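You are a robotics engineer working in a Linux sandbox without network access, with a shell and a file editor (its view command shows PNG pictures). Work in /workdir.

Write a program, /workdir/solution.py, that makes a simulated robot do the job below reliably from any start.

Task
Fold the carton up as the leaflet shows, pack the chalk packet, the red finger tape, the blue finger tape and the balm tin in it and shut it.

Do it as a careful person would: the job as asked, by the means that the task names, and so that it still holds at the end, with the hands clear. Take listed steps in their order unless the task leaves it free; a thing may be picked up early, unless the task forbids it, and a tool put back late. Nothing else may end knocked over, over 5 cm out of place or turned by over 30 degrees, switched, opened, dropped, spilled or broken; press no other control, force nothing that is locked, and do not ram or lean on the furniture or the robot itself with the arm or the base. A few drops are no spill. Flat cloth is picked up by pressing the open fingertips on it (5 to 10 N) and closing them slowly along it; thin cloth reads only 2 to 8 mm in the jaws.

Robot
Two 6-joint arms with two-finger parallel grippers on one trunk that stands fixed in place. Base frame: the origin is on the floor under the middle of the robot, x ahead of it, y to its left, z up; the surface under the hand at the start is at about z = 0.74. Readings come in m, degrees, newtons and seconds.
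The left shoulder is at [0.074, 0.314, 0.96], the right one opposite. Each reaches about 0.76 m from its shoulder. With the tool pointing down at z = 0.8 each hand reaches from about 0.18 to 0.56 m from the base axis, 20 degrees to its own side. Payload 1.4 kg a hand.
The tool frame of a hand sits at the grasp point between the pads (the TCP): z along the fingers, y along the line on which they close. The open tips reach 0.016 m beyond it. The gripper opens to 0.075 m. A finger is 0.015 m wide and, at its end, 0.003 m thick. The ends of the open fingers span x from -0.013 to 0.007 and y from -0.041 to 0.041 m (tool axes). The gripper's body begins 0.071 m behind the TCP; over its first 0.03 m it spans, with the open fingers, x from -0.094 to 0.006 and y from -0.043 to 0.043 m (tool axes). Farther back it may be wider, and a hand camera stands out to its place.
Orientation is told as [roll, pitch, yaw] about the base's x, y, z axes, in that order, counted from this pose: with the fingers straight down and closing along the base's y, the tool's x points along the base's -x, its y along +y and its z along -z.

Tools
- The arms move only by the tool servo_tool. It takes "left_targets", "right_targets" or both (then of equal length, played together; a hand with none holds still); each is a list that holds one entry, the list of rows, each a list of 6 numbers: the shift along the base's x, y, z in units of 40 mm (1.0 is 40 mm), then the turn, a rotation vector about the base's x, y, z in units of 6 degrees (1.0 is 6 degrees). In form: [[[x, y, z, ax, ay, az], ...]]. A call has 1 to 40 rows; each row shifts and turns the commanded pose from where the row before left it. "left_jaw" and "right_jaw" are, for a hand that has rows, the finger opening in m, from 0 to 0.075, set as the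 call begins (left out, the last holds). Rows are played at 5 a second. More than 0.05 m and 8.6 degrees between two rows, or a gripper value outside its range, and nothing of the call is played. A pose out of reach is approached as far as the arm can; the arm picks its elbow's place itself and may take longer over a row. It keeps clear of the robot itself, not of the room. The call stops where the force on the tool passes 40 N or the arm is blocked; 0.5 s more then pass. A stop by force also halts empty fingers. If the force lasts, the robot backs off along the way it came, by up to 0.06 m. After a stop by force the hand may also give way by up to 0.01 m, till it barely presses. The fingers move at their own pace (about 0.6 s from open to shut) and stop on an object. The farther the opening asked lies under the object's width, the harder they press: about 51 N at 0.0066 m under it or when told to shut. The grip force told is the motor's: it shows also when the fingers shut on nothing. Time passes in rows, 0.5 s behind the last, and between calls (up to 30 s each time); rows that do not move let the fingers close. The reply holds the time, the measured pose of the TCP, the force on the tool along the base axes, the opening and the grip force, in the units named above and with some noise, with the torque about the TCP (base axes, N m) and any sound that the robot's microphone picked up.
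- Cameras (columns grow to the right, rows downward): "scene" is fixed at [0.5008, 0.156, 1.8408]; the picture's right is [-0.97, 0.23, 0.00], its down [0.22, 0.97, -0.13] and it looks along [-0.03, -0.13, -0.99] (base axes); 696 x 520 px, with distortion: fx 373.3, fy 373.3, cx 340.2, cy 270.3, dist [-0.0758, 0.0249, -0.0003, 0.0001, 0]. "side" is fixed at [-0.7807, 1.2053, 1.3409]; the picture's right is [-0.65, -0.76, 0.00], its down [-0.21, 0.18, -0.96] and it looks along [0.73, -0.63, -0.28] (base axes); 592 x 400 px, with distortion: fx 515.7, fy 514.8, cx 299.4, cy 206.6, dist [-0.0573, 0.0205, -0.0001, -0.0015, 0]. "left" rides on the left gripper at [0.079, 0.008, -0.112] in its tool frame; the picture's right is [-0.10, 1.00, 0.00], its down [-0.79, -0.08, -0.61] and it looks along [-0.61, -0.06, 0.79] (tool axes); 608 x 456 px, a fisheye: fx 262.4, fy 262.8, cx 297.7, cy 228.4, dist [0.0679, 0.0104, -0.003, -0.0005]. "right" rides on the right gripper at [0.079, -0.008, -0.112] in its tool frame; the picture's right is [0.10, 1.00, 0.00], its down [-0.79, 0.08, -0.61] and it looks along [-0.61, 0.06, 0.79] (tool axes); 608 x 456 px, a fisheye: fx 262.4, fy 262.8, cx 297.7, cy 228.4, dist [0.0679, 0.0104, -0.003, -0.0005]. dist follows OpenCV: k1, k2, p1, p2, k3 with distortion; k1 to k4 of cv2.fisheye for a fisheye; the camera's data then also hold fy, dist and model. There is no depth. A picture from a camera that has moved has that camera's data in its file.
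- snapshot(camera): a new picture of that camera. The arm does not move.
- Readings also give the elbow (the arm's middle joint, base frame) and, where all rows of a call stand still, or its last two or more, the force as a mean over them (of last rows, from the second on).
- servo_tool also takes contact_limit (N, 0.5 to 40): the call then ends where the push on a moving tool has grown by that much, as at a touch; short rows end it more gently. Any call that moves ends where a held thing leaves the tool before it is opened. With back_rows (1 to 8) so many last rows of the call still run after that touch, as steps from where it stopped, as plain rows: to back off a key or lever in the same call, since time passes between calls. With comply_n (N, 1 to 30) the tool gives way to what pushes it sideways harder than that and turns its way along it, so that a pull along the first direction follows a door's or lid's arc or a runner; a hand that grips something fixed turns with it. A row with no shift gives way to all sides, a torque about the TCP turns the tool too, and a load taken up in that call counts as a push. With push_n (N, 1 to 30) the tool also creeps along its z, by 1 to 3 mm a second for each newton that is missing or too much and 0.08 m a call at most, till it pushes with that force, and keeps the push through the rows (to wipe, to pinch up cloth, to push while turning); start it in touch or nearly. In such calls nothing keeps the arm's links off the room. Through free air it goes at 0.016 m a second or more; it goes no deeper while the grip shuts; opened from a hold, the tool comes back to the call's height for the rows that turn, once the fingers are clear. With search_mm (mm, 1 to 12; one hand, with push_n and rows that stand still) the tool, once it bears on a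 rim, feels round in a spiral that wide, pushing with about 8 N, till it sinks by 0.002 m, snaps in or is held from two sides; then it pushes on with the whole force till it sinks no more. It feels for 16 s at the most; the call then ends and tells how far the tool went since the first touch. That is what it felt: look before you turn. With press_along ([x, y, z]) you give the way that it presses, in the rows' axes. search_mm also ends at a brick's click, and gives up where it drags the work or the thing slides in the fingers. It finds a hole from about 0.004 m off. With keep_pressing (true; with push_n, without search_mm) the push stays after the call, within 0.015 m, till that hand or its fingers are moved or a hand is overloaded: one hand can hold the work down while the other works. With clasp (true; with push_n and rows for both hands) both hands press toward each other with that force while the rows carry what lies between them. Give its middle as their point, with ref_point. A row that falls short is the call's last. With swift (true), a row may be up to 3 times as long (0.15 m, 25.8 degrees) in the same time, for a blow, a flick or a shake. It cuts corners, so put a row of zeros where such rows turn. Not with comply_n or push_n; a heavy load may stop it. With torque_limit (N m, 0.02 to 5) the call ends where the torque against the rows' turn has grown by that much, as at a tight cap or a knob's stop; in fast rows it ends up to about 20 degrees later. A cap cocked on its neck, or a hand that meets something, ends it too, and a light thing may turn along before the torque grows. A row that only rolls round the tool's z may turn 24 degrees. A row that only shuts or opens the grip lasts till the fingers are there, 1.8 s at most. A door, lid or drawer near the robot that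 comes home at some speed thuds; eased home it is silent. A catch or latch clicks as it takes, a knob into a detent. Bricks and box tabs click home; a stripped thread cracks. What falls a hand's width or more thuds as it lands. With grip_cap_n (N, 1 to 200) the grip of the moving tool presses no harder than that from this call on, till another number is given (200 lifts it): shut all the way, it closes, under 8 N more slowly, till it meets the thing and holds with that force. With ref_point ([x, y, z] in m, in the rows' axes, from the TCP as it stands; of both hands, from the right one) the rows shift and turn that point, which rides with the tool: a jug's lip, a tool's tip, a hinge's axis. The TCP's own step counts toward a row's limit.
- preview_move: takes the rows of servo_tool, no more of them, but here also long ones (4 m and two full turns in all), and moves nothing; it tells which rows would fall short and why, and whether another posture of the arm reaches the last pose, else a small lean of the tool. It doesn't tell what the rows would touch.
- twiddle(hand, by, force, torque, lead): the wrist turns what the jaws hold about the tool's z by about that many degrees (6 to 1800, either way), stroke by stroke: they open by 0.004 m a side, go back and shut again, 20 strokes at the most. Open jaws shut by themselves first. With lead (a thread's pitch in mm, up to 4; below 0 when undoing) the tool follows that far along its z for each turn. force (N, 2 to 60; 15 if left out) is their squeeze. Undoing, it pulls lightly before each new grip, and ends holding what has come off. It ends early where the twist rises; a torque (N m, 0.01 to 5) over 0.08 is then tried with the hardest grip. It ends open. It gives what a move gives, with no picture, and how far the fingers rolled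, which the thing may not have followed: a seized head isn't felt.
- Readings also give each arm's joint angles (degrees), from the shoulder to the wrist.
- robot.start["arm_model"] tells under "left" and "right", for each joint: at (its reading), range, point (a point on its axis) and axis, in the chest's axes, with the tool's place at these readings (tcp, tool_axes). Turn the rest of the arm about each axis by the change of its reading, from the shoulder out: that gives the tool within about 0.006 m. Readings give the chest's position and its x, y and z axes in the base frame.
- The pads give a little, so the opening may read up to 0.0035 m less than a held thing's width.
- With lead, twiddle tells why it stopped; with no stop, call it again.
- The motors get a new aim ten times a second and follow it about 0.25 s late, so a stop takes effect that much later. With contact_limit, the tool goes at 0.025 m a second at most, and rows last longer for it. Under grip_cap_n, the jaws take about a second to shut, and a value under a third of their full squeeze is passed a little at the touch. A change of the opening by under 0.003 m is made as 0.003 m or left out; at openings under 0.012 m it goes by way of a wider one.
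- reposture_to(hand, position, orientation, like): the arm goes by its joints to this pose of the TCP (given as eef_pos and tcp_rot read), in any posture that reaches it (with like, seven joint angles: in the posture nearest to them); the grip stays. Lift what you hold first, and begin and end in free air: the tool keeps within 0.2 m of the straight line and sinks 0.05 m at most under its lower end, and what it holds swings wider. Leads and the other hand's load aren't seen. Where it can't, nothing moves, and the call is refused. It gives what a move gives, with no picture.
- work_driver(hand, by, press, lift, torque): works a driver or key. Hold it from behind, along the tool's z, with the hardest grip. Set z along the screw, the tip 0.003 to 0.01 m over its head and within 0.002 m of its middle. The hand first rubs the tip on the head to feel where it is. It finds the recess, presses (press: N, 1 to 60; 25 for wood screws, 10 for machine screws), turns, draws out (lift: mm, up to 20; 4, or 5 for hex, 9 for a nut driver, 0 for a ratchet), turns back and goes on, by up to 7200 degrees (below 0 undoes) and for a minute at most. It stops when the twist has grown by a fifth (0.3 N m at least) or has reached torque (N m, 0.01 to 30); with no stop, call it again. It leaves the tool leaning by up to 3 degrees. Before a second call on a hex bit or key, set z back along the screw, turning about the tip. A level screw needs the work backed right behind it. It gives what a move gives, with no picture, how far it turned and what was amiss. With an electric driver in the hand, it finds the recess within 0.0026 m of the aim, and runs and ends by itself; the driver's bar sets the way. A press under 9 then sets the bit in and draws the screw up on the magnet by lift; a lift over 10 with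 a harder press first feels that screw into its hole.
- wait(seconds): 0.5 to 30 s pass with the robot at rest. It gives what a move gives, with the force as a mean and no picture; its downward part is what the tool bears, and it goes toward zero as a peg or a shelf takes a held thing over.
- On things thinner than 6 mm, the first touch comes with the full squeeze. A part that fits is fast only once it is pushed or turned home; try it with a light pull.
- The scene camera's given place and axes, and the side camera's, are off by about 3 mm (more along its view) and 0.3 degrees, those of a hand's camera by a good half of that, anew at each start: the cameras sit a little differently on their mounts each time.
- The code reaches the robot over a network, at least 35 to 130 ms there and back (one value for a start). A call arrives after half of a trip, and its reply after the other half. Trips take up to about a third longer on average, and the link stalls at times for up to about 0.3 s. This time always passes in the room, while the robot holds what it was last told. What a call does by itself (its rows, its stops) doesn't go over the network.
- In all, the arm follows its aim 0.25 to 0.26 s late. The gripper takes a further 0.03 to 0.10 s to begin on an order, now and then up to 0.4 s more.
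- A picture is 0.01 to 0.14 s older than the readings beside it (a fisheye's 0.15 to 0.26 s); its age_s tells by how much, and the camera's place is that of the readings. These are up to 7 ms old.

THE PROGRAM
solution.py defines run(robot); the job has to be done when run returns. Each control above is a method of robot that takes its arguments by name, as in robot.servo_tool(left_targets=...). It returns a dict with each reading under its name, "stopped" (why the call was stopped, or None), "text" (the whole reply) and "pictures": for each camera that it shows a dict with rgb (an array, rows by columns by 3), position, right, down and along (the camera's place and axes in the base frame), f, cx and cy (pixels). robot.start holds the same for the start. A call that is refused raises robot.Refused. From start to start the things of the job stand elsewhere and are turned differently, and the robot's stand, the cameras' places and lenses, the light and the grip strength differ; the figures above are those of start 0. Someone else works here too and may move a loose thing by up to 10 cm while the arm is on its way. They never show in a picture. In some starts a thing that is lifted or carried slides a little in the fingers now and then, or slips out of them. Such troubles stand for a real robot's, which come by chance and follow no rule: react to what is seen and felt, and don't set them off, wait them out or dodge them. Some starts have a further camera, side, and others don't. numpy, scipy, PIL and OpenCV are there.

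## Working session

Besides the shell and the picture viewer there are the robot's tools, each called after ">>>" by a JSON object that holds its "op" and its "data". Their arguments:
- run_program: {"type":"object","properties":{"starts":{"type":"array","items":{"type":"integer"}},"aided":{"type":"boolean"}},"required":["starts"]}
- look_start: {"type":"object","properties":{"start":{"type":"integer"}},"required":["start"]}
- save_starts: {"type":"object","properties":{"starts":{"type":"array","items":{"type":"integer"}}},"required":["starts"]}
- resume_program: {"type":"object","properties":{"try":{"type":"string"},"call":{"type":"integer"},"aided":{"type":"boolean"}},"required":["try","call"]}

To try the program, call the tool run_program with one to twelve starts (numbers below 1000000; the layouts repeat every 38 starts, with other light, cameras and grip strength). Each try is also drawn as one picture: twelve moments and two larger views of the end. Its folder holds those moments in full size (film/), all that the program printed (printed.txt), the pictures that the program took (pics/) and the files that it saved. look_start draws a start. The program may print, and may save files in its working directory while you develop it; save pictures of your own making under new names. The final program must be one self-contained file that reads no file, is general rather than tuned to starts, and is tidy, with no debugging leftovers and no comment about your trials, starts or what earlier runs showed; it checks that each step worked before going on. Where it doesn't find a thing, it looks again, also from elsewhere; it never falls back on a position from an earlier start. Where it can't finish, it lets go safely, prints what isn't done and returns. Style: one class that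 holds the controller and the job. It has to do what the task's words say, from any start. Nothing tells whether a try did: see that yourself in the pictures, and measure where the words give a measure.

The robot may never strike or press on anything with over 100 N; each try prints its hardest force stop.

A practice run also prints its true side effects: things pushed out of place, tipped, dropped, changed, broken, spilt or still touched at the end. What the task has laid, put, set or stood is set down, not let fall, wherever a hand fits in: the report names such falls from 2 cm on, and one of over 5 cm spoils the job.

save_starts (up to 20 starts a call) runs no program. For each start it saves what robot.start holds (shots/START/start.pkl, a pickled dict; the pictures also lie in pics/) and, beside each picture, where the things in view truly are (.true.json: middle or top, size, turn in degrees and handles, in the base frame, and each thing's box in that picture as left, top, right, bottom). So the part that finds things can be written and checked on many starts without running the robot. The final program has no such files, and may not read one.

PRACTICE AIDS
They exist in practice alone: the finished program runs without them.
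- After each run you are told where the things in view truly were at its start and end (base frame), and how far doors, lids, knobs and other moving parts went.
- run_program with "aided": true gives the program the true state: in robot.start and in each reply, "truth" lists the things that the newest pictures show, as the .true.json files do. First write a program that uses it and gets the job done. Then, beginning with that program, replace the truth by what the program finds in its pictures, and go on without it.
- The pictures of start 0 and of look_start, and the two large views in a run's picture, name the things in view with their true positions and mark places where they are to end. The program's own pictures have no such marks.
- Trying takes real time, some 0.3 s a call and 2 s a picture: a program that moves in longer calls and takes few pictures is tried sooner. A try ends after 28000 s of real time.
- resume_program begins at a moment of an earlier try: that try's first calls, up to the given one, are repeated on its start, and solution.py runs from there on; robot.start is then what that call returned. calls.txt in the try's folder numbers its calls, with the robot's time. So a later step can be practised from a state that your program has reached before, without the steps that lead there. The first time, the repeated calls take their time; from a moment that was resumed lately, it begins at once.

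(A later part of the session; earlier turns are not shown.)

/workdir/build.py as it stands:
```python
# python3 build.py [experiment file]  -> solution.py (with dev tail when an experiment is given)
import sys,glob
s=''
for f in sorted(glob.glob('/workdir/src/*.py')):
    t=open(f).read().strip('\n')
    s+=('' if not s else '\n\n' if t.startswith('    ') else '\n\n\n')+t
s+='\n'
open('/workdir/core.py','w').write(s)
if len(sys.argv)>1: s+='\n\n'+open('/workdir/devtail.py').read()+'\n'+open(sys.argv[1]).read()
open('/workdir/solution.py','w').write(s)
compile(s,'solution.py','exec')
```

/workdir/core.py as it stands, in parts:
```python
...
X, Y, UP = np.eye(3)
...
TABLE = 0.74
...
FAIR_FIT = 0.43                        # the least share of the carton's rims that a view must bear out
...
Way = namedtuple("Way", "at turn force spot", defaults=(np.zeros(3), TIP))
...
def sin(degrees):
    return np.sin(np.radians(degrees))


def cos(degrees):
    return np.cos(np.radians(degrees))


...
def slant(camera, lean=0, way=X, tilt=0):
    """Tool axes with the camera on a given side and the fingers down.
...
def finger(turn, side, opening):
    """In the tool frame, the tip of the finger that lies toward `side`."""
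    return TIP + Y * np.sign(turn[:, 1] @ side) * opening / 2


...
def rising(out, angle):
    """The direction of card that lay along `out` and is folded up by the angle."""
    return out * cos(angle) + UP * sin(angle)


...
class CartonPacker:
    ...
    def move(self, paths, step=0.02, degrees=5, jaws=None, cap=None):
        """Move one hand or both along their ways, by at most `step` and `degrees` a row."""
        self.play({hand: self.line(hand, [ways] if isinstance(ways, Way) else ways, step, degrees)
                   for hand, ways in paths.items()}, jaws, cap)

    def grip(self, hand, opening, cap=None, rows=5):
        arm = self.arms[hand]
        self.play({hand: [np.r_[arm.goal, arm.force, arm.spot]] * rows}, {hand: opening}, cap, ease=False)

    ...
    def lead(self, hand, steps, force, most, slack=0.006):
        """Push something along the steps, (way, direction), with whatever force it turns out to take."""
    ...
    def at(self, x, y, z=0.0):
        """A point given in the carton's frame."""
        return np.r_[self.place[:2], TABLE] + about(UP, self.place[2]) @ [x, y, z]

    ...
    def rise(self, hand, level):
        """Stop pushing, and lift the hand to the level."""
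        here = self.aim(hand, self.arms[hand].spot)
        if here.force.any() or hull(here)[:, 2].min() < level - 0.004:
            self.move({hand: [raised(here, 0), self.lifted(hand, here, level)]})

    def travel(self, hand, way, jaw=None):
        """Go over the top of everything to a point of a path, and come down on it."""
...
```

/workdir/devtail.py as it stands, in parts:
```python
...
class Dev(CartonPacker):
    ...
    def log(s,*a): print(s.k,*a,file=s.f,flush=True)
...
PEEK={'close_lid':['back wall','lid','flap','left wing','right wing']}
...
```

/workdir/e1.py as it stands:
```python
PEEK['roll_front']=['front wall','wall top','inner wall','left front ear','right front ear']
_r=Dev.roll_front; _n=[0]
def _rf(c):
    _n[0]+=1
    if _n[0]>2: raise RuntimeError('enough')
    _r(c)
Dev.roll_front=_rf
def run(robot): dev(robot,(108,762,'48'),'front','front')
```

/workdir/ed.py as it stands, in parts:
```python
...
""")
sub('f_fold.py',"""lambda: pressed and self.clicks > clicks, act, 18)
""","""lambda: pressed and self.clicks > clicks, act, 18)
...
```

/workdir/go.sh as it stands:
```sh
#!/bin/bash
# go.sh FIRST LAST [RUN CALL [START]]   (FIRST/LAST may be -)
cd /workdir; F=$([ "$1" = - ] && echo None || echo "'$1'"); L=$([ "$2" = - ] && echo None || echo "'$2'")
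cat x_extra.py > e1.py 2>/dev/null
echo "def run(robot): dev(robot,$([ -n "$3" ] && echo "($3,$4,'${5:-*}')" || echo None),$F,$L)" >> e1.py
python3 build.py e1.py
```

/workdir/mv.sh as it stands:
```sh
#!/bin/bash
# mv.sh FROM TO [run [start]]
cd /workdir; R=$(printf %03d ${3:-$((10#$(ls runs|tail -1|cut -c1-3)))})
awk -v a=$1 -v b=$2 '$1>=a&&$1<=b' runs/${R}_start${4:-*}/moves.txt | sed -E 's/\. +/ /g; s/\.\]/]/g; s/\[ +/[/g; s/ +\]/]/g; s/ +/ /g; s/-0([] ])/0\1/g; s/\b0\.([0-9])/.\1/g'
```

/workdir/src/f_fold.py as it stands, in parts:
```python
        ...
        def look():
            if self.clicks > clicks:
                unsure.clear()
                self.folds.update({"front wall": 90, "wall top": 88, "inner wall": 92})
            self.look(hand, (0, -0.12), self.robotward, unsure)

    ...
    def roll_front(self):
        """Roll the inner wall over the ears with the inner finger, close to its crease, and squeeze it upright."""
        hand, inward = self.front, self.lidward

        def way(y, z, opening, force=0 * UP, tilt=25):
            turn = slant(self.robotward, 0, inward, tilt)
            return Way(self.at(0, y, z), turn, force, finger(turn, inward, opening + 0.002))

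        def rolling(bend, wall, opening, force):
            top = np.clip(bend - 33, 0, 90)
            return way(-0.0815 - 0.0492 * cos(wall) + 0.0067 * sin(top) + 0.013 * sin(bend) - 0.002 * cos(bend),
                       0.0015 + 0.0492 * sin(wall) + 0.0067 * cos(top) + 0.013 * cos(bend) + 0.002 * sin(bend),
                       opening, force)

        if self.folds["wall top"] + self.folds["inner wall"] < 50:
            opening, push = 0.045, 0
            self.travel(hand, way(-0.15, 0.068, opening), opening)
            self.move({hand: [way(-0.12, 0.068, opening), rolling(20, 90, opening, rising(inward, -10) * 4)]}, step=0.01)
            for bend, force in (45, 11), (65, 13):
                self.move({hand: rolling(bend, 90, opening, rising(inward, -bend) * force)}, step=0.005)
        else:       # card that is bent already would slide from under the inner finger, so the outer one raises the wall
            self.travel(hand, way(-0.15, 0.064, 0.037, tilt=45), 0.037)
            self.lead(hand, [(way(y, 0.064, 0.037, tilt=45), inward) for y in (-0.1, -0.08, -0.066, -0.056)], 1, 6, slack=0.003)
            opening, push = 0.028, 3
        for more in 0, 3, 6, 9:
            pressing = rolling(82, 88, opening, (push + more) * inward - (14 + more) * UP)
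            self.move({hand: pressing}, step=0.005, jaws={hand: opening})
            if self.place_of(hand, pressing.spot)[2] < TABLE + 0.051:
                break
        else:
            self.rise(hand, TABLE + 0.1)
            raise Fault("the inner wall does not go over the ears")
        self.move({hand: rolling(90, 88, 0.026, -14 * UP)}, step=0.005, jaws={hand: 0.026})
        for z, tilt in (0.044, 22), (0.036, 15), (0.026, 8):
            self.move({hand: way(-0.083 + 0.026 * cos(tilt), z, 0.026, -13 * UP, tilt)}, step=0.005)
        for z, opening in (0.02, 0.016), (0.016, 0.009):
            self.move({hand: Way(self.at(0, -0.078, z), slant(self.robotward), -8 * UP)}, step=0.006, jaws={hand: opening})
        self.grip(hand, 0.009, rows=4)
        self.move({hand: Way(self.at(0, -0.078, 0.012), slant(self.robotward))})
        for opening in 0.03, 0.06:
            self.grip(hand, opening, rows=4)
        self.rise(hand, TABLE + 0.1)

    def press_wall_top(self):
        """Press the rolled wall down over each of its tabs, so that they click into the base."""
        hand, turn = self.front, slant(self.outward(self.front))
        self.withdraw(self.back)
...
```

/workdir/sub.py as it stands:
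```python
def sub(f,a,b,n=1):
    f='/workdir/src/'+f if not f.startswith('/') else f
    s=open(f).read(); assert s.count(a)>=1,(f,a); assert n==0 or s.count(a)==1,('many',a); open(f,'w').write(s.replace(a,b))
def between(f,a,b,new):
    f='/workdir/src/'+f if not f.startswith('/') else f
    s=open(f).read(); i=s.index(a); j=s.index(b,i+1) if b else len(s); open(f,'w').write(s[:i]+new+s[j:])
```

>>> {"op": "resume_program", "data": {"try": "runs/108_start48", "call": 762, "aided": true}}

```text
start 48: the program ran to its end; ended at 1057 s after 262 calls; force stops 1, the hardest at 40 N; side effects: none; picture: runs/118_start48/film.png
truly, at the start (base frame, m): carton middle [0.383, 0.034, 0.741], turned 155.0 degrees; chalk packet middle [0.304, 0.444, 0.752], turned -4.0 degrees; carton inside top [0.382, 0.033, 0.743], turned 155.0 degrees; finger tape middle [0.431, 0.382, 0.75], turned 37.0 degrees; finger tape middle [0.505, -0.341, 0.75], turned -109.0 degrees; balm tin middle [0.438, -0.436, 0.75], turned -32.0 degrees; carton right front ear middle [0.32, 0.183, 0.741], turned to -0.0 degrees (shut 90.0, open 0.0); carton front wall middle [0.429, 0.13, 0.741], turned to -0.0 degrees (shut 90.0, open 0.0); carton wall top middle [0.441, 0.156, 0.741], turned to -0.0 degrees (shut 90.0, open 0.0); carton lid middle [0.294, -0.153, 0.741], turned to 0.0 degrees (shut 90.0, open 0.0); carton inner wall middle [0.452, 0.18, 0.741], turned to -0.0 degrees (shut 90.0, open 0.0); carton right side middle [0.274, 0.086, 0.741], turned to 0.0 degrees (shut 90.0, open 0.0); carton back wall middle [0.338, -0.062, 0.741], turned to -0.0 degrees (shut 90.0, open 0.0); carton right lid wing middle [0.193, -0.108, 0.741], turned to 0.0 degrees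 (shut 90.0, open 0.0); carton lid flap middle [0.253, -0.24, 0.741], turned to 0.0 degrees (shut 90.0, open 0.0); carton left lid wing middle [0.393, -0.203, 0.741], turned to 0.0 degrees (shut 90.0, open 0.0)
truly, at the end (base frame, m): carton middle [0.403, 0.053, 0.742], turned -179.0 degrees; chalk packet middle [0.304, 0.444, 0.752], turned -4.0 degrees; carton inside top [0.403, 0.051, 0.743], turned -179.0 degrees; finger tape middle [0.431, 0.382, 0.75], turned 37.0 degrees; finger tape middle [0.505, -0.341, 0.75], turned -109.0 degrees; balm tin middle [0.438, -0.436, 0.75], turned -32.0 degrees; carton wall top middle [0.402, 0.132, 0.791], turned to 88.7 degrees (shut 90.0, open 0.0); carton front wall middle [0.402, 0.135, 0.766], turned to 89.4 degrees (shut 90.0, open 0.0); carton inner wall middle [0.402, 0.128, 0.767], turned to 90.5 degrees (shut 90.0, open 0.0); carton right front ear middle [0.335, 0.131, 0.766], turned to 89.6 degrees (shut 90.0, open 0.0); carton left front ear middle [0.47, 0.132, 0.766], turned to 89.6 degrees (shut 90.0, open 0.0); carton right side middle [0.307, 0.052, 0.766], turned to 90.1 degrees (shut 90.0, open 0.0); carton left side middle [0.5, 0.054, 0.766], turned to 89.7 degrees (shut 90.0, open 0.0); carton lid flap middle [0.408, -0.251, 0.742], turned to 0.0 degrees (shut 90.0, open 0.0); carton right back ear middle [0.335, -0.029, 0.766], turned to 84.2 degrees (shut 90.0, open 0.0); carton left back ear middle [0.474, -0.025, 0.766], turned to 88.4 degrees (shut 90.0, open 0.0)
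truly, parts that move: carton right front ear turns from 90 (shut) to 0 (open) degrees: -0 at the start, -73.1 to 165.7 on the way, 89.6 at the end; carton front wall turns from 90 (shut) to 0 (open) degrees: -0 at the start, -0.3 to 90.7 on the way, 89.4 at the end; carton wall top turns from 90 (shut) to 0 (open) degrees: -0 at the start, -0 to 96.3 on the way, 88.7 at the end; carton lid turns from 90 (shut) to 0 (open) degrees: 0 at the start, 0 to 0.2 on the way, 0 at the end; carton inner wall turns from 90 (shut) to 0 (open) degrees: -0 at the start, -0.1 to 108.9 on the way, 90.5 at the end; carton right side turns from 90 (shut) to 0 (open) degrees: 0 at the start, 0 to 159.1 on the way, 90.1 at the end; carton back wall turns from 90 (shut) to 0 (open) degrees: -0 at the start, -0 to 5.3 on the way, -0 at the end; carton right lid wing turns from 90 (shut) to 0 (open) degrees: 0 at the start, 0 to 0.1 on the way, 0.1 at the end
```

```bash
cd /workdir && cut -c1-110 runs/118_start48/log.txt | sed 's/lfe=.*//'
```

```text
762 #### fold_front  t=790 real=0
767   le [0.409 0.054] 180.8 q=0.80 e=[ 0.5 -0.9 -0.2]
767  > start_fold left 0.0 0.0
791   le [0.407 0.054] 180.7 q=0.78 e=[-1.  -1.7 -0.3] iw=15/12
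791  > start_fold left 14.593 1.0
819   le [0.407 0.053] 180.7 q=0.74 e=[-0.8 -2.6 -0.3] iw=23/28
828  > lift_front
843   le [0.408 0.053] 180.8 q=0.79 e=[-0.4 -2.1 -0.2] fw=45/45 iw=33/28
843 #### roll_front  t=882 real=96
850       ~ fw=90 wt=6 iw=32 
853       ~ fw=91 wt=16 iw=53 
856       ~ fw=91 wt=41 iw=60 
859       ~ fw=88 wt=89 iw=59 
862       ~ fw=89 wt=95 iw=63 
865       ~ fw=89 wt=96 iw=63 
868       ~ fw=89 wt=96 iw=63 
871       ~ fw=89 wt=86 iw=77 
874       ~ fw=89 wt=80 iw=86 
877       ~ fw=90 wt=70 iw=108 
879       ~ fw=90 wt=70 iw=109 
882       ~ fw=90 wt=70 iw=109 
884       ~ fw=90 wt=70 iw=109 
886       ~ fw=90 wt=70 iw=109 
893   le [0.41  0.056] 181.0 q=0.87 e=[ 1.3 -0.2 -0. ] fw=88/90 iw=17/108
893  > press_wall_top
926   le [0.409 0.056] 181.1 q=0.88 e=[ 1.  -0.4  0.1] fw=88/90 iw=20/106
933 #### roll_front  t=973 real=189
940       ~ fw=90 wt=70 iw=106 
943       ~ fw=90 wt=70 iw=106 
946       ~ fw=90 wt=70 iw=106 
949       ~ fw=90 wt=70 iw=106 
952       ~ fw=79 wt=55 iw=70 
955       ~ fw=79 wt=53 iw=74 
958       ~ fw=88 wt=77 iw=88 
961       ~ fw=89 wt=78 iw=90 
964       ~ fw=89 wt=78 iw=90 
967       ~ fw=89 wt=75 iw=95 
969 !! STOP stopped in row 1 (left hand): the held thing left the tool; the commanded pose is now the measured
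972       ~ fw=90 wt=72 iw=108 
974       ~ fw=90 wt=73 iw=107 
977       ~ fw=90 wt=74 iw=107 
979       ~ fw=90 wt=75 iw=104 
981       ~ fw=90 wt=75 iw=104 
989   le [0.409 0.057] 180.9 q=0.84 e=[ 1.2  0.5 -0.1] fw=88/90 iw=16/103
989  > press_wall_top
1000    SOUND heard: click, click
1023   le [0.41  0.057] 181.1 q=0.75 e=[1.5 0.5 0.1]
1023 #### end t=1057 real=274
1024 truth {'l': 0, 'rs': 90, 'rfe': 90, 'bw': 0, 'rw': 0, 'f': 0, 'lw': 0, 'rbe': 84, 'fw': 89, 'wt': 89, 'iw
```

```bash
cd /workdir && cp src/f_fold.py old/f_fold_118.py && python3 - <<'EOF'
from sub import *
sub('f_fold.py',"""        self.grip(hand, 0.009, rows=4)
        self.move({hand: Way(self.at(0, -0.078, 0.012), slant(self.robotward))})
        for opening in 0.03, 0.06:
""","""        self.grip(hand, 0.009, rows=4)
        for squeeze in 12, 18, 24:      # stroke the inner wall down, so that its tabs enter their slots
            if self.clicks == clicks:
                self.move({hand: Way(self.at(0, -0.078, 0.03), slant(self.robotward))}, step=0.006, jaws={hand: 0.014}, cap=200)
                self.grip(hand, 0, cap=squeeze)
                self.move({hand: Way(self.at(0, -0.078, 0.026), slant(self.robotward), -24 * UP)})
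        self.move({hand: Way(self.at(0, -0.078, 0.012), slant(self.robotward))})
        for opening in 0.03, 0.06:
""")
sub('f_fold.py',"""            self.grip(hand, opening, rows=4)
        self.rise(hand, TABLE + 0.1)""","""            self.grip(hand, opening, cap=200, rows=4)
        self.rise(hand, TABLE + 0.1)""")
sub('f_fold.py',"""        hand, inward = self.front, self.lidward

        def way(y, z, opening""","""        hand, inward, clicks = self.front, self.lidward, self.clicks

        def way(y, z, opening""")
EOF
cat > x_extra.py <<'EOF'
PEEK['roll_front']=['front wall','wall top','inner wall']
def _x(c):
    c.roll_front(); c.look(c.front,(0,-.12),c.robotward,{"front wall": (0, 100), "inner wall": (0,120)})
_f=_flat; _flat=lambda c:_f(c)+[('x',lambda:_x(c))]
EOF
cat > mix.sh <<'EOF'
#!/bin/bash
# mix.sh [RUN]: log lines with the moves before them
cd /workdir; R=$(printf %03d ${1:-$((10#$(ls runs|tail -1|cut -c1-3)))})
( ./mv.sh 0 99999 $((10#$R)) | sed 's/ dr \[[^]]*\]//'; cut -c1-110 runs/${R}_start*/log.txt | sed 's/  */ /g' ) | sort -s -n -k1,1 | tr '\n' '|' | sed -E 's/\|[0-9]+ ~/ ~/g' | tr '|' '\n'
EOF
chmod +x mix.sh; ./go.sh x x 117 906 56
```

```text
(no output)
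```

>>> {"op": "resume_program", "data": {"try": "runs/117_start56", "call": 906, "aided": true}}

```text
start 56: the program ran to its end; ended at 1015 s after 46 calls; force stops 1, the hardest at 40 N; side effects: kit box is still touched; kit box front is still touched; kit box inner is still touched; picture: runs/119_start56/film.png
truly, at the start (base frame, m): carton middle [0.411, 0.151, 0.741], turned -176.0 degrees; chalk packet middle [0.515, 0.543, 0.752], turned -8.0 degrees; carton inside top [0.411, 0.15, 0.743], turned -176.0 degrees; finger tape middle [0.373, 0.423, 0.75], turned -40.0 degrees; finger tape middle [0.668, -0.253, 0.75], turned -11.0 degrees; balm tin middle [0.565, -0.215, 0.75], turned -141.0 degrees; carton right front ear middle [0.283, 0.251, 0.741], turned to -0.0 degrees (shut 90.0, open 0.0); carton front wall middle [0.404, 0.258, 0.741], turned to -0.0 degrees (shut 90.0, open 0.0); carton right side middle [0.29, 0.144, 0.741], turned to 0.0 degrees (shut 90.0, open 0.0); carton wall top middle [0.402, 0.285, 0.741], turned to -0.0 degrees (shut 90.0, open 0.0); carton inner wall middle [0.4, 0.313, 0.741], turned to -0.0 degrees (shut 90.0, open 0.0); carton right back ear middle [0.297, 0.038, 0.741], turned to 0.0 degrees (shut 90.0, open 0.0); carton left front ear middle [0.524, 0.266, 0.741], turned to -0.0 degrees (shut 90.0, open 0.0); carton back wall middle [0.417, 0.045, 0.741], turned to -0.0 degrees (shut 90.0, open 0.0); carton left side middle [0.531, 0.159, 0.741], turned to 0.0 degrees (shut 90.0, open 0.0); carton lid flap middle [0.43, -0.152, 0.741], turned to 0.0 degrees (shut 90.0, open 0.0)
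truly, at the end (base frame, m): carton middle [0.416, 0.055, 0.741], turned -180.0 degrees; chalk packet middle [0.515, 0.543, 0.752], turned -8.0 degrees; carton inside top [0.416, 0.053, 0.743], turned -180.0 degrees; finger tape middle [0.373, 0.423, 0.75], turned -40.0 degrees; finger tape middle [0.668, -0.253, 0.75], turned -11.0 degrees; balm tin middle [0.534, -0.342, 0.75], turned 114.0 degrees; carton front wall middle [0.416, 0.136, 0.766], turned to 90.6 degrees (shut 90.0, open 0.0); carton inner wall middle [0.416, 0.13, 0.77], turned to 121.6 degrees (shut 90.0, open 0.0); carton wall top middle [0.416, 0.133, 0.792], turned to 57.7 degrees (shut 90.0, open 0.0); carton right front ear middle [0.349, 0.133, 0.766], turned to 90.0 degrees (shut 90.0, open 0.0); carton left front ear middle [0.484, 0.133, 0.767], turned to 90.0 degrees (shut 90.0, open 0.0); carton right back ear middle [0.348, -0.026, 0.766], turned to 85.5 degrees (shut 90.0, open 0.0); carton right side middle [0.32, 0.054, 0.766], turned to 90.3 degrees (shut 90.0, open 0.0); carton back wall middle [0.416, -0.052, 0.742], turned to 0.0 degrees (shut 90.0, open 0.0); carton left back ear middle [0.486, -0.025, 0.767], turned to 87.9 degrees (shut 90.0, open 0.0); carton left side middle [0.513, 0.055, 0.766], turned to 88.8 degrees (shut 90.0, open 0.0)
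truly, parts that move: carton right front ear turns from 90 (shut) to 0 (open) degrees: -0 at the start, -0 to 90.1 on the way, 90 at the end; carton front wall turns from 90 (shut) to 0 (open) degrees: -0 at the start, -0.1 to 90.6 on the way, 90.6 at the end; carton right side turns from 90 (shut) to 0 (open) degrees: 0 at the start, 0 to 90.3 on the way, 90.3 at the end; carton wall top turns from 90 (shut) to 0 (open) degrees: -0 at the start, -0 to 57.7 on the way, 57.7 at the end; carton inner wall turns from 90 (shut) to 0 (open) degrees: -0 at the start, -0.1 to 132.3 on the way, 121.6 at the end; carton right back ear turns from 90 (shut) to 0 (open) degrees: 0 at the start, 0 to 85.6 on the way, 85.5 at the end; carton left front ear turns from 90 (shut) to 0 (open) degrees: -0 at the start, -0 to 90.1 on the way, 90 at the end; carton back wall turns from 90 (shut) to 0 (open) degrees: -0 at the start, -0 to -0 on the way, 0 at the end
```

```bash
cd /workdir && ./mix.sh 119
```

```text
906 #### roll_front t=980 real=0
908 l [0 -149 139] err [.2 -.7 .4] F [0 0 1] w 44.9 g .0
910 l [-3 -148 69] err [2.8 -1.8 1.3] F [0 0 0] w 44.9 g .1
912 l [-3 -73 75] err [2.9 -6 4.4] F [0 -2 0] w 44.9 g .0 ~ fw=90 wt=4 iw=27 
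915 l [-4 -63 66] err [4 -9.9 -1.3] F [0 -5 -5] w 44.9 g .0 ~ fw=91 wt=14 iw=49 
918 l [-5 -60 62] err [5 -7.5 -2] F [0 -3 -10] w 45.2 g .6 ~ fw=90 wt=20 iw=59 
921 l [-5 -67 42] err [4.6 1.1 -16.5] F [-1 2 -9] w 45.5 g 2.3 ~ fw=88 wt=20 iw=120 
924 l [-5 -66 36] err [4.6 1.5 -20.3] F [-1 3 -7] w 27.1 g 2.8 ~ fw=90 wt=19 iw=130 
927 l [-3 -61 26] err [3.2 2.1 -17.6] F [-1 2 -7] w 26.7 g 2.4 ~ fw=90 wt=18 iw=132 
930 l [-1 -58 19] err [1.3 .4 -16.6] F [0 2 -8] w 26.7 g 1.9 ~ fw=90 wt=19 iw=132 
933 l [-1 -58 11] err [.8 .3 -14.6] F [0 1 -8] w 26.4 g 3.4 ~ fw=90 wt=23 iw=132 
936 !! STOP stopped in row 5 (left hand): the held thing left the tool; the commanded pose is now the measured
938 l [0 -77 6] err [.1 -1.3 -14.2] F [0 1 -3] w 16.2 g 1.7 ~ fw=90 wt=47 iw=123 
941 l [0 -80 4] err [0 1.6 -11.8] F [0 0 -3] w 9.2 g 14.3 ~ fw=91 wt=57 iw=122 
943 l [0 -79 2] err [-.1 1.1 -14.4] F [0 0 -1] w 10.9 g 11.8 ~ fw=90 wt=55 iw=122 
946 l [4 -80 20] err [-4.1 1.7 -9.7] F [0 0 5] w 14.5 g 3.1 ~ fw=90 wt=46 iw=123 
948 l [4 -81 22] err [-4 2.8 -7.6] F [0 0 5] w 10.9 g 11.6 ~ fw=91 wt=50 iw=124 
951 !! STOP stopped in row 11 (left hand): the force on the tool passed its limit at 40 N (the readings are fr
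951 EXC [('dev', 1956), ('<lambda>', 1964), ('_x', 1963), ('f', 1941), ('roll_front', 1428), ('move', 656), ('
952 truth {'rs': 90, 'rw': 0, 'rbe': 86, 'rfe': 90, 'f': 0, 'l': 0, 'bw': 0, 'fw': 91, 'wt': 58, 'iw': 122, 'l
```

```bash
cd /workdir && cp old/f_fold_118.py src/f_fold.py && python3 - <<'EOF'
from sub import *
sub('f_fold.py',"0.013 * sin(bend) - 0.002 * cos(bend)","0.008 * sin(bend) - 0.002 * cos(bend)")
sub('f_fold.py',"0.013 * cos(bend) + 0.002 * sin(bend)","0.008 * cos(bend) + 0.002 * sin(bend)")
sub('f_fold.py',"""way(-0.15, 0.068, opening), opening)
            self.move({hand: [way(-0.12, 0.068, opening), rolling(20, 90, opening, rising(inward, -10) * 4)]}, step=0.01)
            for bend, force in (45, 11), (65, 13):
                self.move({hand: rolling(bend, 90, opening, rising(inward, -bend) * force)}, step=0.005)""",
"""way(-0.15, 0.064, opening), opening)
            self.move({hand: [way(-0.12, 0.064, opening), rolling(28, 90, opening, rising(inward, -20) * 3.5)]}, step=0.01)
            for bend, force in (50, 11), (70, 15):
                self.move({hand: rolling(bend, 90, opening, rising(inward, -bend - 5) * force)}, step=0.005)""")
EOF
./go.sh x x 117 906 56
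```

```text
(no output)
```

>>> {"op": "resume_program", "data": {"try": "runs/117_start56", "call": 906, "aided": true}}

```text
start 56: the program ran to its end; ended at 1025 s after 56 calls; force stops 0; side effects: kit box is still touched; picture: runs/120_start56/film.png
truly, at the start (base frame, m): carton middle [0.411, 0.151, 0.741], turned -176.0 degrees; chalk packet middle [0.515, 0.543, 0.752], turned -8.0 degrees; carton inside top [0.411, 0.15, 0.743], turned -176.0 degrees; finger tape middle [0.373, 0.423, 0.75], turned -40.0 degrees; finger tape middle [0.668, -0.253, 0.75], turned -11.0 degrees; balm tin middle [0.565, -0.215, 0.75], turned -141.0 degrees; carton right front ear middle [0.283, 0.251, 0.741], turned to -0.0 degrees (shut 90.0, open 0.0); carton front wall middle [0.404, 0.258, 0.741], turned to -0.0 degrees (shut 90.0, open 0.0); carton right side middle [0.29, 0.144, 0.741], turned to 0.0 degrees (shut 90.0, open 0.0); carton wall top middle [0.402, 0.285, 0.741], turned to -0.0 degrees (shut 90.0, open 0.0); carton inner wall middle [0.4, 0.313, 0.741], turned to -0.0 degrees (shut 90.0, open 0.0); carton right back ear middle [0.297, 0.038, 0.741], turned to 0.0 degrees (shut 90.0, open 0.0); carton left front ear middle [0.524, 0.266, 0.741], turned to -0.0 degrees (shut 90.0, open 0.0); carton back wall middle [0.417, 0.045, 0.741], turned to -0.0 degrees (shut 90.0, open 0.0); carton left side middle [0.531, 0.159, 0.741], turned to 0.0 degrees (shut 90.0, open 0.0); carton lid flap middle [0.43, -0.152, 0.741], turned to 0.0 degrees (shut 90.0, open 0.0)
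truly, at the end (base frame, m): carton middle [0.416, 0.054, 0.741], turned -180.0 degrees; chalk packet middle [0.515, 0.543, 0.752], turned -8.0 degrees; carton inside top [0.416, 0.053, 0.743], turned -180.0 degrees; finger tape middle [0.373, 0.423, 0.75], turned -40.0 degrees; finger tape middle [0.668, -0.253, 0.75], turned -11.0 degrees; balm tin middle [0.534, -0.342, 0.75], turned 114.0 degrees; carton right back ear middle [0.347, -0.026, 0.766], turned to 85.5 degrees (shut 90.0, open 0.0); carton wall top middle [0.416, 0.133, 0.791], turned to 78.8 degrees (shut 90.0, open 0.0); carton right side middle [0.32, 0.054, 0.766], turned to 90.0 degrees (shut 90.0, open 0.0); carton back wall middle [0.417, -0.052, 0.742], turned to 0.0 degrees (shut 90.0, open 0.0); carton inner wall middle [0.416, 0.129, 0.768], turned to 100.2 degrees (shut 90.0, open 0.0); carton left back ear middle [0.486, -0.025, 0.767], turned to 87.9 degrees (shut 90.0, open 0.0); carton front wall middle [0.416, 0.136, 0.766], turned to 89.5 degrees (shut 90.0, open 0.0); carton left side middle [0.513, 0.054, 0.766], turned to 88.9 degrees (shut 90.0, open 0.0); carton right front ear middle [0.349, 0.133, 0.766], turned to 89.6 degrees (shut 90.0, open 0.0); carton lid middle [0.417, -0.153, 0.742], turned to -0.0 degrees (shut 90.0, open 0.0)
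truly, parts that move: carton right front ear turns from 90 (shut) to 0 (open) degrees: -0 at the start, -0 to 90.1 on the way, 89.6 at the end; carton front wall turns from 90 (shut) to 0 (open) degrees: -0 at the start, -0 to 90.6 on the way, 89.5 at the end; carton right side turns from 90 (shut) to 0 (open) degrees: 0 at the start, 0 to 90 on the way, 90 at the end; carton wall top turns from 90 (shut) to 0 (open) degrees: -0 at the start, -0 to 97.2 on the way, 78.8 at the end; carton inner wall turns from 90 (shut) to 0 (open) degrees: -0 at the start, -0 to 104.5 on the way, 100.2 at the end; carton right back ear turns from 90 (shut) to 0 (open) degrees: 0 at the start, 0 to 85.6 on the way, 85.5 at the end; carton left front ear turns from 90 (shut) to 0 (open) degrees: -0 at the start, -0 to 90.8 on the way, 89.6 at the end; carton back wall turns from 90 (shut) to 0 (open) degrees: -0 at the start, -0 to -0 on the way, 0 at the end
```

```bash
cd /workdir && ./mix.sh 120
```

```text
906 #### roll_front t=980 real=0
908 l [0 -149 139] err [.3 -.9 .1] F [0 1 1] w 44.9 g .1
910 l [-2 -148 65] err [1.9 -1.8 .9] F [0 1 1] w 44.9 g .1
912 l [-1 -77 68] err [.9 -2.7 3] F [0 -3 -1] w 44.9 g .2 ~ fw=90 wt=5 iw=26 
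915 l [-2 -70 64] err [1.8 -5 -.2] F [0 -5 -8] w 44.9 g .0 ~ fw=91 wt=14 iw=47 
918 l [-3 -65 59] err [2.8 -5.5 -2.1] F [0 -2 -13] w 45.2 g 1.4 ~ fw=90 wt=34 iw=54 
921 l [-3 -67 50] err [2.5 -3.5 -8.5] F [-1 2 -10] w 45.5 g 2.1 ~ fw=86 wt=70 iw=54 
924 l [-3 -68 46] err [3.2 -1.3 -10.8] F [-1 2 -11] w 27.1 g 2.3 ~ fw=87 wt=78 iw=53 
927 l [-1 -61 24] err [1.4 2.1 -19.6] F [-1 2 -7] w 26.7 g 1.6 ~ fw=88 wt=97 iw=55 
930 l [1 -61 16] err [-1.2 2.9 -19.8] F [-1 2 -7] w 26.7 g 1.8 ~ fw=89 wt=97 iw=60 
933 l [3 -58 3] err [-2.6 .7 -23] F [0 2 -5] w 26.7 g .5 ~ fw=89 wt=97 iw=62 
936 l [4 -75 2] err [-4.3 -2.5 -18.3] F [0 1 -3] w 17.8 g 14.7 ~ fw=89 wt=77 iw=92 
939 !! STOP stopped in row 1 (left hand): the held thing left the tool; the commanded pose is now the measured
941 l [3 -79 2] err [-3 1.4 -14.3] F [0 0 -2] w 9.9 g .1 ~ fw=90 wt=77 iw=103 
943 l [3 -80 1] err [-3.2 1.5 -14.6] F [0 0 -2] w 9.9 g .2 ~ fw=90 wt=77 iw=103 
946 l [4 -80 1] err [-4.3 2.3 -11.2] F [0 0 5] w 9.9 g .1 ~ fw=90 wt=77 iw=103 
948 l [5 -83 1] err [-5 5.2 -10.8] F [0 0 5] w 30.0 g .1 ~ fw=90 wt=78 iw=101 
950 l [6 -87 2] err [-5.8 9.3 -10.1] F [0 -1 5] w 59.7 g .1 ~ fw=90 wt=78 iw=101 
953 l [2 -85 98] err [-2.5 7.4 -2] F [0 -1 2] w 60.1 g .1
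956 l [3 -86 110] err [-3.1 8 -1.2] F [0 -1 2] w 60.1 g .1
959 l [5 -122 112] err [-4.7 1.5 .8] F [0 0 0] w 74.9 g .1
961 le [0.418 0.056] 180.1 q=0.83 e=[2.2 0.7 0.1] fw=87/90 wt=0/79 iw=48/100 rs=96/90 rbe=79/86
961 #### end t=1023 real=68
962 truth {'rs': 90, 'rw': 0, 'rbe': 86, 'rfe': 90, 'f': 0, 'l': 0, 'bw': 0, 'fw': 90, 'wt': 79, 'iw': 100, 'l
```

```bash
cd /workdir && python3 - <<'EOF'
from sub import *
sub('f_fold.py',"def rolling(bend, wall, opening, force):","def rolling(bend, wall, opening, force, tilt=25):")
sub('f_fold.py',"""                       opening, force)
""","""                       opening, force, tilt)
""")
sub('f_fold.py',"opening, push = 0.045, 0","opening, push, tilt = 0.045, 0, 25")
sub('f_fold.py',"""            self.travel(hand, way(-0.15, 0.064, 0.037, tilt=45), 0.037)
            self.lead(hand, [(way(y, 0.064, 0.037, tilt=45), inward) for y in (-0.1, -0.08, -0.066, -0.056)], 1, 6, slack=0.003)
            opening, push = 0.028, 3
""","""            opening, push, tilt = 0.022, 4, 45
            self.travel(hand, way(-0.15, 0.064, 0.037, tilt=tilt), 0.037)
            self.lead(hand, [(way(y, 0.064, 0.037, tilt=tilt), inward) for y in (-0.1, -0.08, -0.066, -0.056)], 1, 6, slack=0.003)
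            self.move({hand: way(-0.066, 0.061, opening, push * inward, tilt)}, step=0.003, jaws={hand: opening})
""")
sub('f_fold.py',"(push + more) * inward - (14 + more) * UP)","(push + more) * inward - (14 + more) * UP, tilt)")
EOF
./go.sh x x 117 959 56
```

```text
(no output)
```

>>> {"op": "resume_program", "data": {"try": "runs/117_start56", "call": 959, "aided": true}}

```text
start 56: the program ran to its end; ended at 1070 s after 63 calls; force stops 0; side effects: kit box is still touched; picture: runs/121_start56/film.png
truly, at the start (base frame, m): carton middle [0.411, 0.151, 0.741], turned -176.0 degrees; chalk packet middle [0.515, 0.543, 0.752], turned -8.0 degrees; carton inside top [0.411, 0.15, 0.743], turned -176.0 degrees; finger tape middle [0.373, 0.423, 0.75], turned -40.0 degrees; finger tape middle [0.668, -0.253, 0.75], turned -11.0 degrees; balm tin middle [0.565, -0.215, 0.75], turned -141.0 degrees; carton right front ear middle [0.283, 0.251, 0.741], turned to -0.0 degrees (shut 90.0, open 0.0); carton front wall middle [0.404, 0.258, 0.741], turned to -0.0 degrees (shut 90.0, open 0.0); carton right side middle [0.29, 0.144, 0.741], turned to 0.0 degrees (shut 90.0, open 0.0); carton wall top middle [0.402, 0.285, 0.741], turned to -0.0 degrees (shut 90.0, open 0.0); carton inner wall middle [0.4, 0.313, 0.741], turned to -0.0 degrees (shut 90.0, open 0.0); carton right back ear middle [0.297, 0.038, 0.741], turned to 0.0 degrees (shut 90.0, open 0.0); carton left front ear middle [0.524, 0.266, 0.741], turned to -0.0 degrees (shut 90.0, open 0.0); carton back wall middle [0.417, 0.045, 0.741], turned to -0.0 degrees (shut 90.0, open 0.0); carton left side middle [0.531, 0.159, 0.741], turned to 0.0 degrees (shut 90.0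, open 0.0); carton lid flap middle [0.43, -0.152, 0.741], turned to 0.0 degrees (shut 90.0, open 0.0)
truly, at the end (base frame, m): carton middle [0.416, 0.055, 0.741], turned -180.0 degrees; chalk packet middle [0.515, 0.543, 0.752], turned -8.0 degrees; carton inside top [0.416, 0.053, 0.743], turned -180.0 degrees; finger tape middle [0.373, 0.423, 0.75], turned -40.0 degrees; finger tape middle [0.668, -0.253, 0.75], turned -11.0 degrees; balm tin middle [0.534, -0.342, 0.75], turned 114.0 degrees; carton inner wall middle [0.416, 0.144, 0.794], turned to 77.8 degrees (shut 90.0, open 0.0); carton wall top middle [0.416, 0.167, 0.784], turned to 32.0 degrees (shut 90.0, open 0.0); carton right back ear middle [0.348, -0.026, 0.766], turned to 85.5 degrees (shut 90.0, open 0.0); carton right side middle [0.32, 0.055, 0.766], turned to 90.3 degrees (shut 90.0, open 0.0); carton front wall middle [0.416, 0.152, 0.761], turned to 52.3 degrees (shut 90.0, open 0.0); carton back wall middle [0.417, -0.051, 0.741], turned to 0.0 degrees (shut 90.0, open 0.0); carton left back ear middle [0.487, -0.024, 0.768], turned to 87.9 degrees (shut 90.0, open 0.0); carton right front ear middle [0.349, 0.133, 0.766], turned to 89.6 degrees (shut 90.0, open 0.0); carton left side middle [0.514, 0.055, 0.766], turned to 86.6 degrees (shut 90.0, open 0.0); carton left front ear middle [0.485, 0.134, 0.768], turned to 88.3 degrees (shut 90.0, open 0.0)
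truly, parts that move: carton right front ear turns from 90 (shut) to 0 (open) degrees: -0 at the start, -0 to 90.1 on the way, 89.6 at the end; carton front wall turns from 90 (shut) to 0 (open) degrees: -0 at the start, -0 to 90.6 on the way, 52.3 at the end; carton right side turns from 90 (shut) to 0 (open) degrees: 0 at the start, 0 to 90.3 on the way, 90.3 at the end; carton wall top turns from 90 (shut) to 0 (open) degrees: -0 at the start, -0 to 58.8 on the way, 32 at the end; carton inner wall turns from 90 (shut) to 0 (open) degrees: -0 at the start, -0 to 131.9 on the way, 77.8 at the end; carton right back ear turns from 90 (shut) to 0 (open) degrees: 0 at the start, 0 to 85.6 on the way, 85.5 at the end; carton left front ear turns from 90 (shut) to 0 (open) degrees: -0 at the start, -0 to 90.2 on the way, 88.3 at the end; carton back wall turns from 90 (shut) to 0 (open) degrees: -0 at the start, -0 to -0 on the way, 0 at the end
```

```bash
cd /workdir && ./mix.sh 121
```

```text
959 #### roll_front t=1022 real=0
961 l [3 -151 131] err [-2.7 1.1 -.6] F [0 0 1] w 36.6 g .0
963 l [2 -150 66] err [-2.4 .5 2.2] F [0 0 0] w 36.6 g .1
965 l [5 -97 64] err [-5 -2.6 .3] F [0 0 1] w 36.6 g .0 ~ fw=52 wt=32 iw=78 
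968 l [4 -81 65] err [-3.5 .7 .7] F [0 -1 -1] w 36.6 g .0 ~ fw=52 wt=32 iw=78 
971 l [3 -69 65] err [-3.2 2.9 .8] F [0 -2 -2] w 36.6 g .4 ~ fw=66 wt=32 iw=78 
974 l [3 -60 65] err [-2.9 3.8 1] F [0 -3 -1] w 37.0 g .3 ~ fw=78 wt=32 iw=78 
977 l [3 -58 65] err [-3.2 2.1 1.1] F [0 -3 0] w 37.0 g 1.0 ~ fw=81 wt=32 iw=78 
980 l [6 -65 58] err [-6 -.6 -2.9] F [0 -2 2] w 21.8 g .3 ~ fw=87 wt=32 iw=78 
983 l [5 -68 48] err [-5.5 -2 -9.9] F [0 -1 -10] w 22.4 g 3.3 ~ fw=83 wt=38 iw=95 
986 l [5 -67 48] err [-5.1 -2.6 -8.4] F [0 2 -10] w 27.1 g 2.9 ~ fw=83 wt=39 iw=96 
989 l [6 -61 25] err [-5.6 2.4 -18.5] F [-1 3 -6] w 27.1 g 2.6 ~ fw=89 wt=47 iw=114 
992 l [8 -63 14] err [-8.3 4.9 -22] F [0 2 -4] w 26.7 g 2.0 ~ fw=90 wt=47 iw=120 
995 l [10 -64 2] err [-9.9 6.4 -23.9] F [0 2 -3] w 26.7 g 1.5 ~ fw=90 wt=48 iw=123 
998 l [10 -73 2] err [-10.3 -4.9 -17.6] F [1 2 0] w 15.8 g 1.2 ~ fw=90 wt=48 iw=122 
1001 !! STOP stopped in row 1 (left hand): the held thing left the tool; the commanded pose is now the measure
1003 l [9 -76 2] err [-8.6 -1.9 -14.4] F [1 1 -1] w 8.3 g 52.0 ~ fw=91 wt=58 iw=122 
1005 l [9 -76 2] err [-8.6 -1.9 -14.5] F [1 1 -1] w 8.3 g 52.2 ~ fw=91 wt=58 iw=122 
1008 l [10 -77 1] err [-9.9 -1 -11.2] F [1 1 6] w 8.3 g 51.9 ~ fw=91 wt=58 iw=122 
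1010 l [9 -76 1] err [-9.4 -1.6 -11.2] F [1 1 6] w 30.4 g .1 ~ fw=90 wt=48 iw=117 
1012 l [9 -77 1] err [-9.5 -1.3 -11.2] F [1 1 6] w 60.4 g .8 ~ fw=85 wt=39 iw=101 
1015 l [4 -78 99] err [-4.4 -.2 -.5] F [0 0 2] w 60.4 g .0
1019 l [7 -122 89] err [-6.8 1.7 -.7] F [0 0 1] w 74.9 g .0
1021 le [0.417 0.059] 180.1 q=0.80 e=[1.9 2.5 0.1] fw=54/52 wt=70/32 iw=36/78 rbe=80/86
1021 #### end t=1068 real=77
1022 truth {'rs': 90, 'rw': 0, 'rbe': 86, 'rfe': 90, 'f': 0, 'l': 0, 'bw': 0, 'fw': 52, 'wt': 32, 'iw': 78, 'l
```

```bash
cd /workdir && cp old/f_fold_118.py src/f_fold.py && python3 - <<'EOF'
from sub import *
between('f_fold.py',"    def roll_front(self):","        for more in 0, 3, 6, 9:",'''    def roll_front(self):
        """Roll the inner wall over the ears with the inner finger, and squeeze it upright.

        The finger pushes close to the inner wall's crease; from farther out only that one would give, not the wall top's.
        """
        hand, inward = self.front, self.lidward

        def way(y, z, opening, force=0 * UP, tilt=25):
            turn = slant(self.robotward, 0, inward, tilt)
            return Way(self.at(0, y, z), turn, force, finger(turn, inward, opening + 0.002))

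        def rolling(bend, wall, opening, force):
            top = np.clip(bend - 33, 0, 90)
            return way(-0.0815 - 0.0492 * cos(wall) + 0.0067 * sin(top) + inset * sin(bend) - 0.002 * cos(bend),
                       0.0015 + 0.0492 * sin(wall) + 0.0067 * cos(top) + inset * cos(bend) + 0.002 * sin(bend),
                       opening, force)

        if self.folds["wall top"] + self.folds["inner wall"] < 50:
            opening, push, inset = 0.045, 0, 0.007
            self.travel(hand, way(-0.15, 0.063, opening), opening)
            self.move({hand: [way(-0.12, 0.063, opening), rolling(28, 90, opening, rising(inward, -20) * 3.5)]}, step=0.01)
            for bend, force in (50, 11), (70, 15):
                self.move({hand: rolling(bend, 90, opening, rising(inward, -bend - 5) * force)}, step=0.005)
        else:       # card that is bent already would slide from under the inner finger, so the outer one raises the wall
            opening, push, inset = 0.028, 3, 0.013
            self.travel(hand, way(-0.15, 0.064, 0.037, tilt=45), 0.037)
            self.lead(hand, [(way(y, 0.064, 0.037, tilt=45), inward) for y in (-0.1, -0.08, -0.066, -0.056)], 1, 6, slack=0.003)
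''')
EOF
cat > x_extra.py <<'EOF'
PEEK['roll_front']=['front wall','wall top','inner wall']
EOF
./go.sh front front 118 843 48
```

```text
(no output)
```

>>> {"op": "resume_program", "data": {"try": "runs/118_start48", "call": 843, "aided": true}}

```text
start 48: the program ran to its end; ended at 969 s after 96 calls; force stops 0; side effects: none; picture: runs/122_start48/film.png
truly, at the start (base frame, m): carton middle [0.383, 0.034, 0.741], turned 155.0 degrees; chalk packet middle [0.304, 0.444, 0.752], turned -4.0 degrees; carton inside top [0.382, 0.033, 0.743], turned 155.0 degrees; finger tape middle [0.431, 0.382, 0.75], turned 37.0 degrees; finger tape middle [0.505, -0.341, 0.75], turned -109.0 degrees; balm tin middle [0.438, -0.436, 0.75], turned -32.0 degrees; carton right front ear middle [0.32, 0.183, 0.741], turned to -0.0 degrees (shut 90.0, open 0.0); carton front wall middle [0.429, 0.13, 0.741], turned to -0.0 degrees (shut 90.0, open 0.0); carton wall top middle [0.441, 0.156, 0.741], turned to -0.0 degrees (shut 90.0, open 0.0); carton lid middle [0.294, -0.153, 0.741], turned to 0.0 degrees (shut 90.0, open 0.0); carton inner wall middle [0.452, 0.18, 0.741], turned to -0.0 degrees (shut 90.0, open 0.0); carton right side middle [0.274, 0.086, 0.741], turned to 0.0 degrees (shut 90.0, open 0.0); carton back wall middle [0.338, -0.062, 0.741], turned to -0.0 degrees (shut 90.0, open 0.0); carton right lid wing middle [0.193, -0.108, 0.741], turned to 0.0 degrees (shut 90.0, open 0.0); carton lid flap middle [0.253, -0.24, 0.741], turned to 0.0 degrees (shut 90.0, open 0.0); carton left lid wing middle [0.393, -0.203, 0.741], turned to 0.0 degrees (shut 90.0, open 0.0)
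truly, at the end (base frame, m): carton middle [0.403, 0.052, 0.742], turned -179.0 degrees; chalk packet middle [0.304, 0.444, 0.752], turned -4.0 degrees; carton inside top [0.403, 0.051, 0.743], turned -179.0 degrees; finger tape middle [0.431, 0.382, 0.75], turned 37.0 degrees; finger tape middle [0.505, -0.341, 0.75], turned -109.0 degrees; balm tin middle [0.438, -0.436, 0.75], turned -32.0 degrees; carton wall top middle [0.402, 0.131, 0.791], turned to 88.8 degrees (shut 90.0, open 0.0); carton front wall middle [0.402, 0.134, 0.766], turned to 89.4 degrees (shut 90.0, open 0.0); carton inner wall middle [0.402, 0.127, 0.767], turned to 90.4 degrees (shut 90.0, open 0.0); carton right front ear middle [0.335, 0.13, 0.766], turned to 89.6 degrees (shut 90.0, open 0.0); carton left front ear middle [0.469, 0.132, 0.766], turned to 89.6 degrees (shut 90.0, open 0.0); carton right side middle [0.307, 0.051, 0.766], turned to 90.0 degrees (shut 90.0, open 0.0); carton left side middle [0.5, 0.054, 0.766], turned to 89.8 degrees (shut 90.0, open 0.0); carton lid flap middle [0.408, -0.251, 0.742], turned to 0.0 degrees (shut 90.0, open 0.0); carton right back ear middle [0.335, -0.03, 0.766], turned to 84.3 degrees (shut 90.0, open 0.0); carton left back ear middle [0.473, -0.026, 0.766], turned to 88.4 degrees (shut 90.0, open 0.0)
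truly, parts that move: carton right front ear turns from 90 (shut) to 0 (open) degrees: -0 at the start, -0 to 96.8 on the way, 89.6 at the end; carton front wall turns from 90 (shut) to 0 (open) degrees: -0 at the start, -0.1 to 90.8 on the way, 89.4 at the end; carton wall top turns from 90 (shut) to 0 (open) degrees: -0 at the start, -0 to 97.1 on the way, 88.8 at the end; carton lid turns from 90 (shut) to 0 (open) degrees: 0 at the start, 0 to 0.2 on the way, 0 at the end; carton inner wall turns from 90 (shut) to 0 (open) degrees: -0 at the start, -0.1 to 105.1 on the way, 90.4 at the end; carton right side turns from 90 (shut) to 0 (open) degrees: 0 at the start, 0 to 90 on the way, 90 at the end; carton back wall turns from 90 (shut) to 0 (open) degrees: -0 at the start, -0 to -0 on the way, -0 at the end; carton right lid wing turns from 90 (shut) to 0 (open) degrees: 0 at the start, 0 to 0.1 on the way, 0.1 at the end
```

```bash
cd /workdir && ./mix.sh 122 | grep -v "^[0-9]* r " | head -50
```

```text
843 #### fold_front t=882 real=0
846 l [2 -120 110] err [-1.6 .4 -2] F [0 0 1] w 75.0 g .0
848 le [0.408 0.053] 180.8 q=0.74 e=[ 0.2 -2.1 -0.2]
848 #### roll_front t=884 real=3
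850 l [0 -150 141] err [.2 -.1 1.3] F [0 0 1] w 45.1 g .0
852 l [0 -149 64] err [-.1 -1 .5] F [0 0 0] w 45.1 g .1
854 l [0 -78 66] err [-.1 -2 1.6] F [0 -3 -1] w 44.9 g .2 ~ fw=90 wt=6 iw=31 
857 l [-1 -73 65] err [1.1 -2.1 1.8] F [0 -6 -9] w 44.9 g .0 ~ fw=91 wt=15 iw=49 
860 l [-2 -68 61] err [2.4 -3 1] F [0 -3 -14] w 45.2 g 1.2 ~ fw=91 wt=42 iw=54 
863 l [-2 -67 53] err [2.5 -4 -5] F [0 2 -12] w 45.6 g 3.0 ~ fw=90 wt=79 iw=50 
866 l [-1 -64 33] err [.7 -7.8 -25.5] F [-1 3 -6] w 45.4 g 2.4 ~ fw=89 wt=97 iw=57 
869 l [0 -64 29] err [-.2 -6.3 -27.5] F [-1 6 -4] w 27.0 g 2.8 ~ fw=89 wt=97 iw=60 
872 l [0 -61 19] err [.1 2.6 -25.3] F [-1 3 -5] w 26.9 g 1.8 ~ fw=89 wt=97 iw=62 
875 l [3 -59 13] err [-2.6 1.5 -22.6] F [-1 2 -5] w 26.7 g 1.4 ~ fw=89 wt=97 iw=62 
878 l [2 -58 6] err [-2.5 .8 -20] F [0 2 -6] w 25.8 g .8 ~ fw=88 wt=87 iw=74 
881 l [4 -74 4] err [-4.4 -3.6 -16.4] F [0 1 -4] w 17.7 g 16.4 ~ fw=89 wt=76 iw=93 
884 !! STOP stopped in row 1 (left hand): the held thing left the tool; the commanded pose is now the measured
886 l [3 -80 4] err [-3.6 2.1 -11.8] F [0 0 -4] w 9.9 g .1 ~ fw=90 wt=77 iw=104 
888 l [3 -80 5] err [-3.4 2 -11.5] F [0 0 -4] w 9.9 g .0 ~ fw=90 wt=77 iw=103 
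891 l [5 -80 3] err [-4.8 2 -9.4] F [0 0 3] w 9.9 g .0 ~ fw=90 wt=77 iw=103 
893 l [5 -85 3] err [-5.4 6.9 -9.1] F [0 -1 3] w 29.9 g .0 ~ fw=90 wt=78 iw=101 
895 l [5 -94 4] err [-5.5 16.3 -7.6] F [0 -2 2] w 59.7 g .0 ~ fw=90 wt=78 iw=100 
898 l [-1 -86 96] err [.4 8 -3.6] F [0 -1 1] w 59.8 g .1
902 l [2 -124 88] err [-2.5 4.1 -2] F [0 0 0] w 75.0 g .1
904 le [0.41 0.056] 181.0 q=0.84 e=[ 1.4 0.8 -0. ] fw=88/90 wt=72/79 iw=21/100
904 > press_wall_top
911 l [-40 -81 82] err [.1 2.5 3] F [0 0 0] w .0 g 39.2
913 l [-41 -81 62] err [1.3 2.6 2.2] F [-1 0 1] w .0 g 39.2
915 l [-40 -80 56] err [-.1 2.4 2.9] F [0 0 -7] w .0 g 39.1
915 SOUND heard: click, click
917 l [-41 -80 58] err [1.2 2 5] F [0 0 -17] w .0 g 40.2
919 l [-39 -81 55] err [-1.3 3.2 2.5] F [-1 0 -26] w .0 g 39.5
921 l [-39 -81 77] err [-.8 3.4 -2.2] F [0 0 1] w .0 g 39.7
923 l [40 -82 79] err [-.5 3.7 -.8] F [0 -1 1] w .0 g 40.0
925 l [39 -80 61] err [1.4 2.3 .6] F [-1 0 1] w .0 g 39.8
927 l [41 -81 54] err [-1 3.3 1.3] F [0 0 -7] w .0 g 39.2
929 l [40 -81 57] err [.2 3.1 3.5] F [0 0 -17] w .0 g 40.0
931 l [42 -83 54] err [-1.8 5.1 1.3] F [-1 0 -27] w .0 g 39.6
934 l [41 -81 77] err [-.6 3.4 -.8] F [0 0 0] w .0 g 39.3
936 l [2 -123 88] err [-1.6 2.9 -1.5] F [0 0 1] w 75.0 g .1
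938 le [0.409 0.056] 181.1 q=0.74 e=[1. 0.5 0.1]
938 #### end t=969 real=109
939 truth {'l': 0, 'rs': 90, 'rfe': 90, 'bw': 0, 'rw': 0, 'f': 0, 'lw': 0, 'rbe': 84, 'fw': 89, 'wt': 89, 'iw'
```

```bash
cd /workdir && : > x_extra.py; ./go.sh - -
```

```text
(no output)
```

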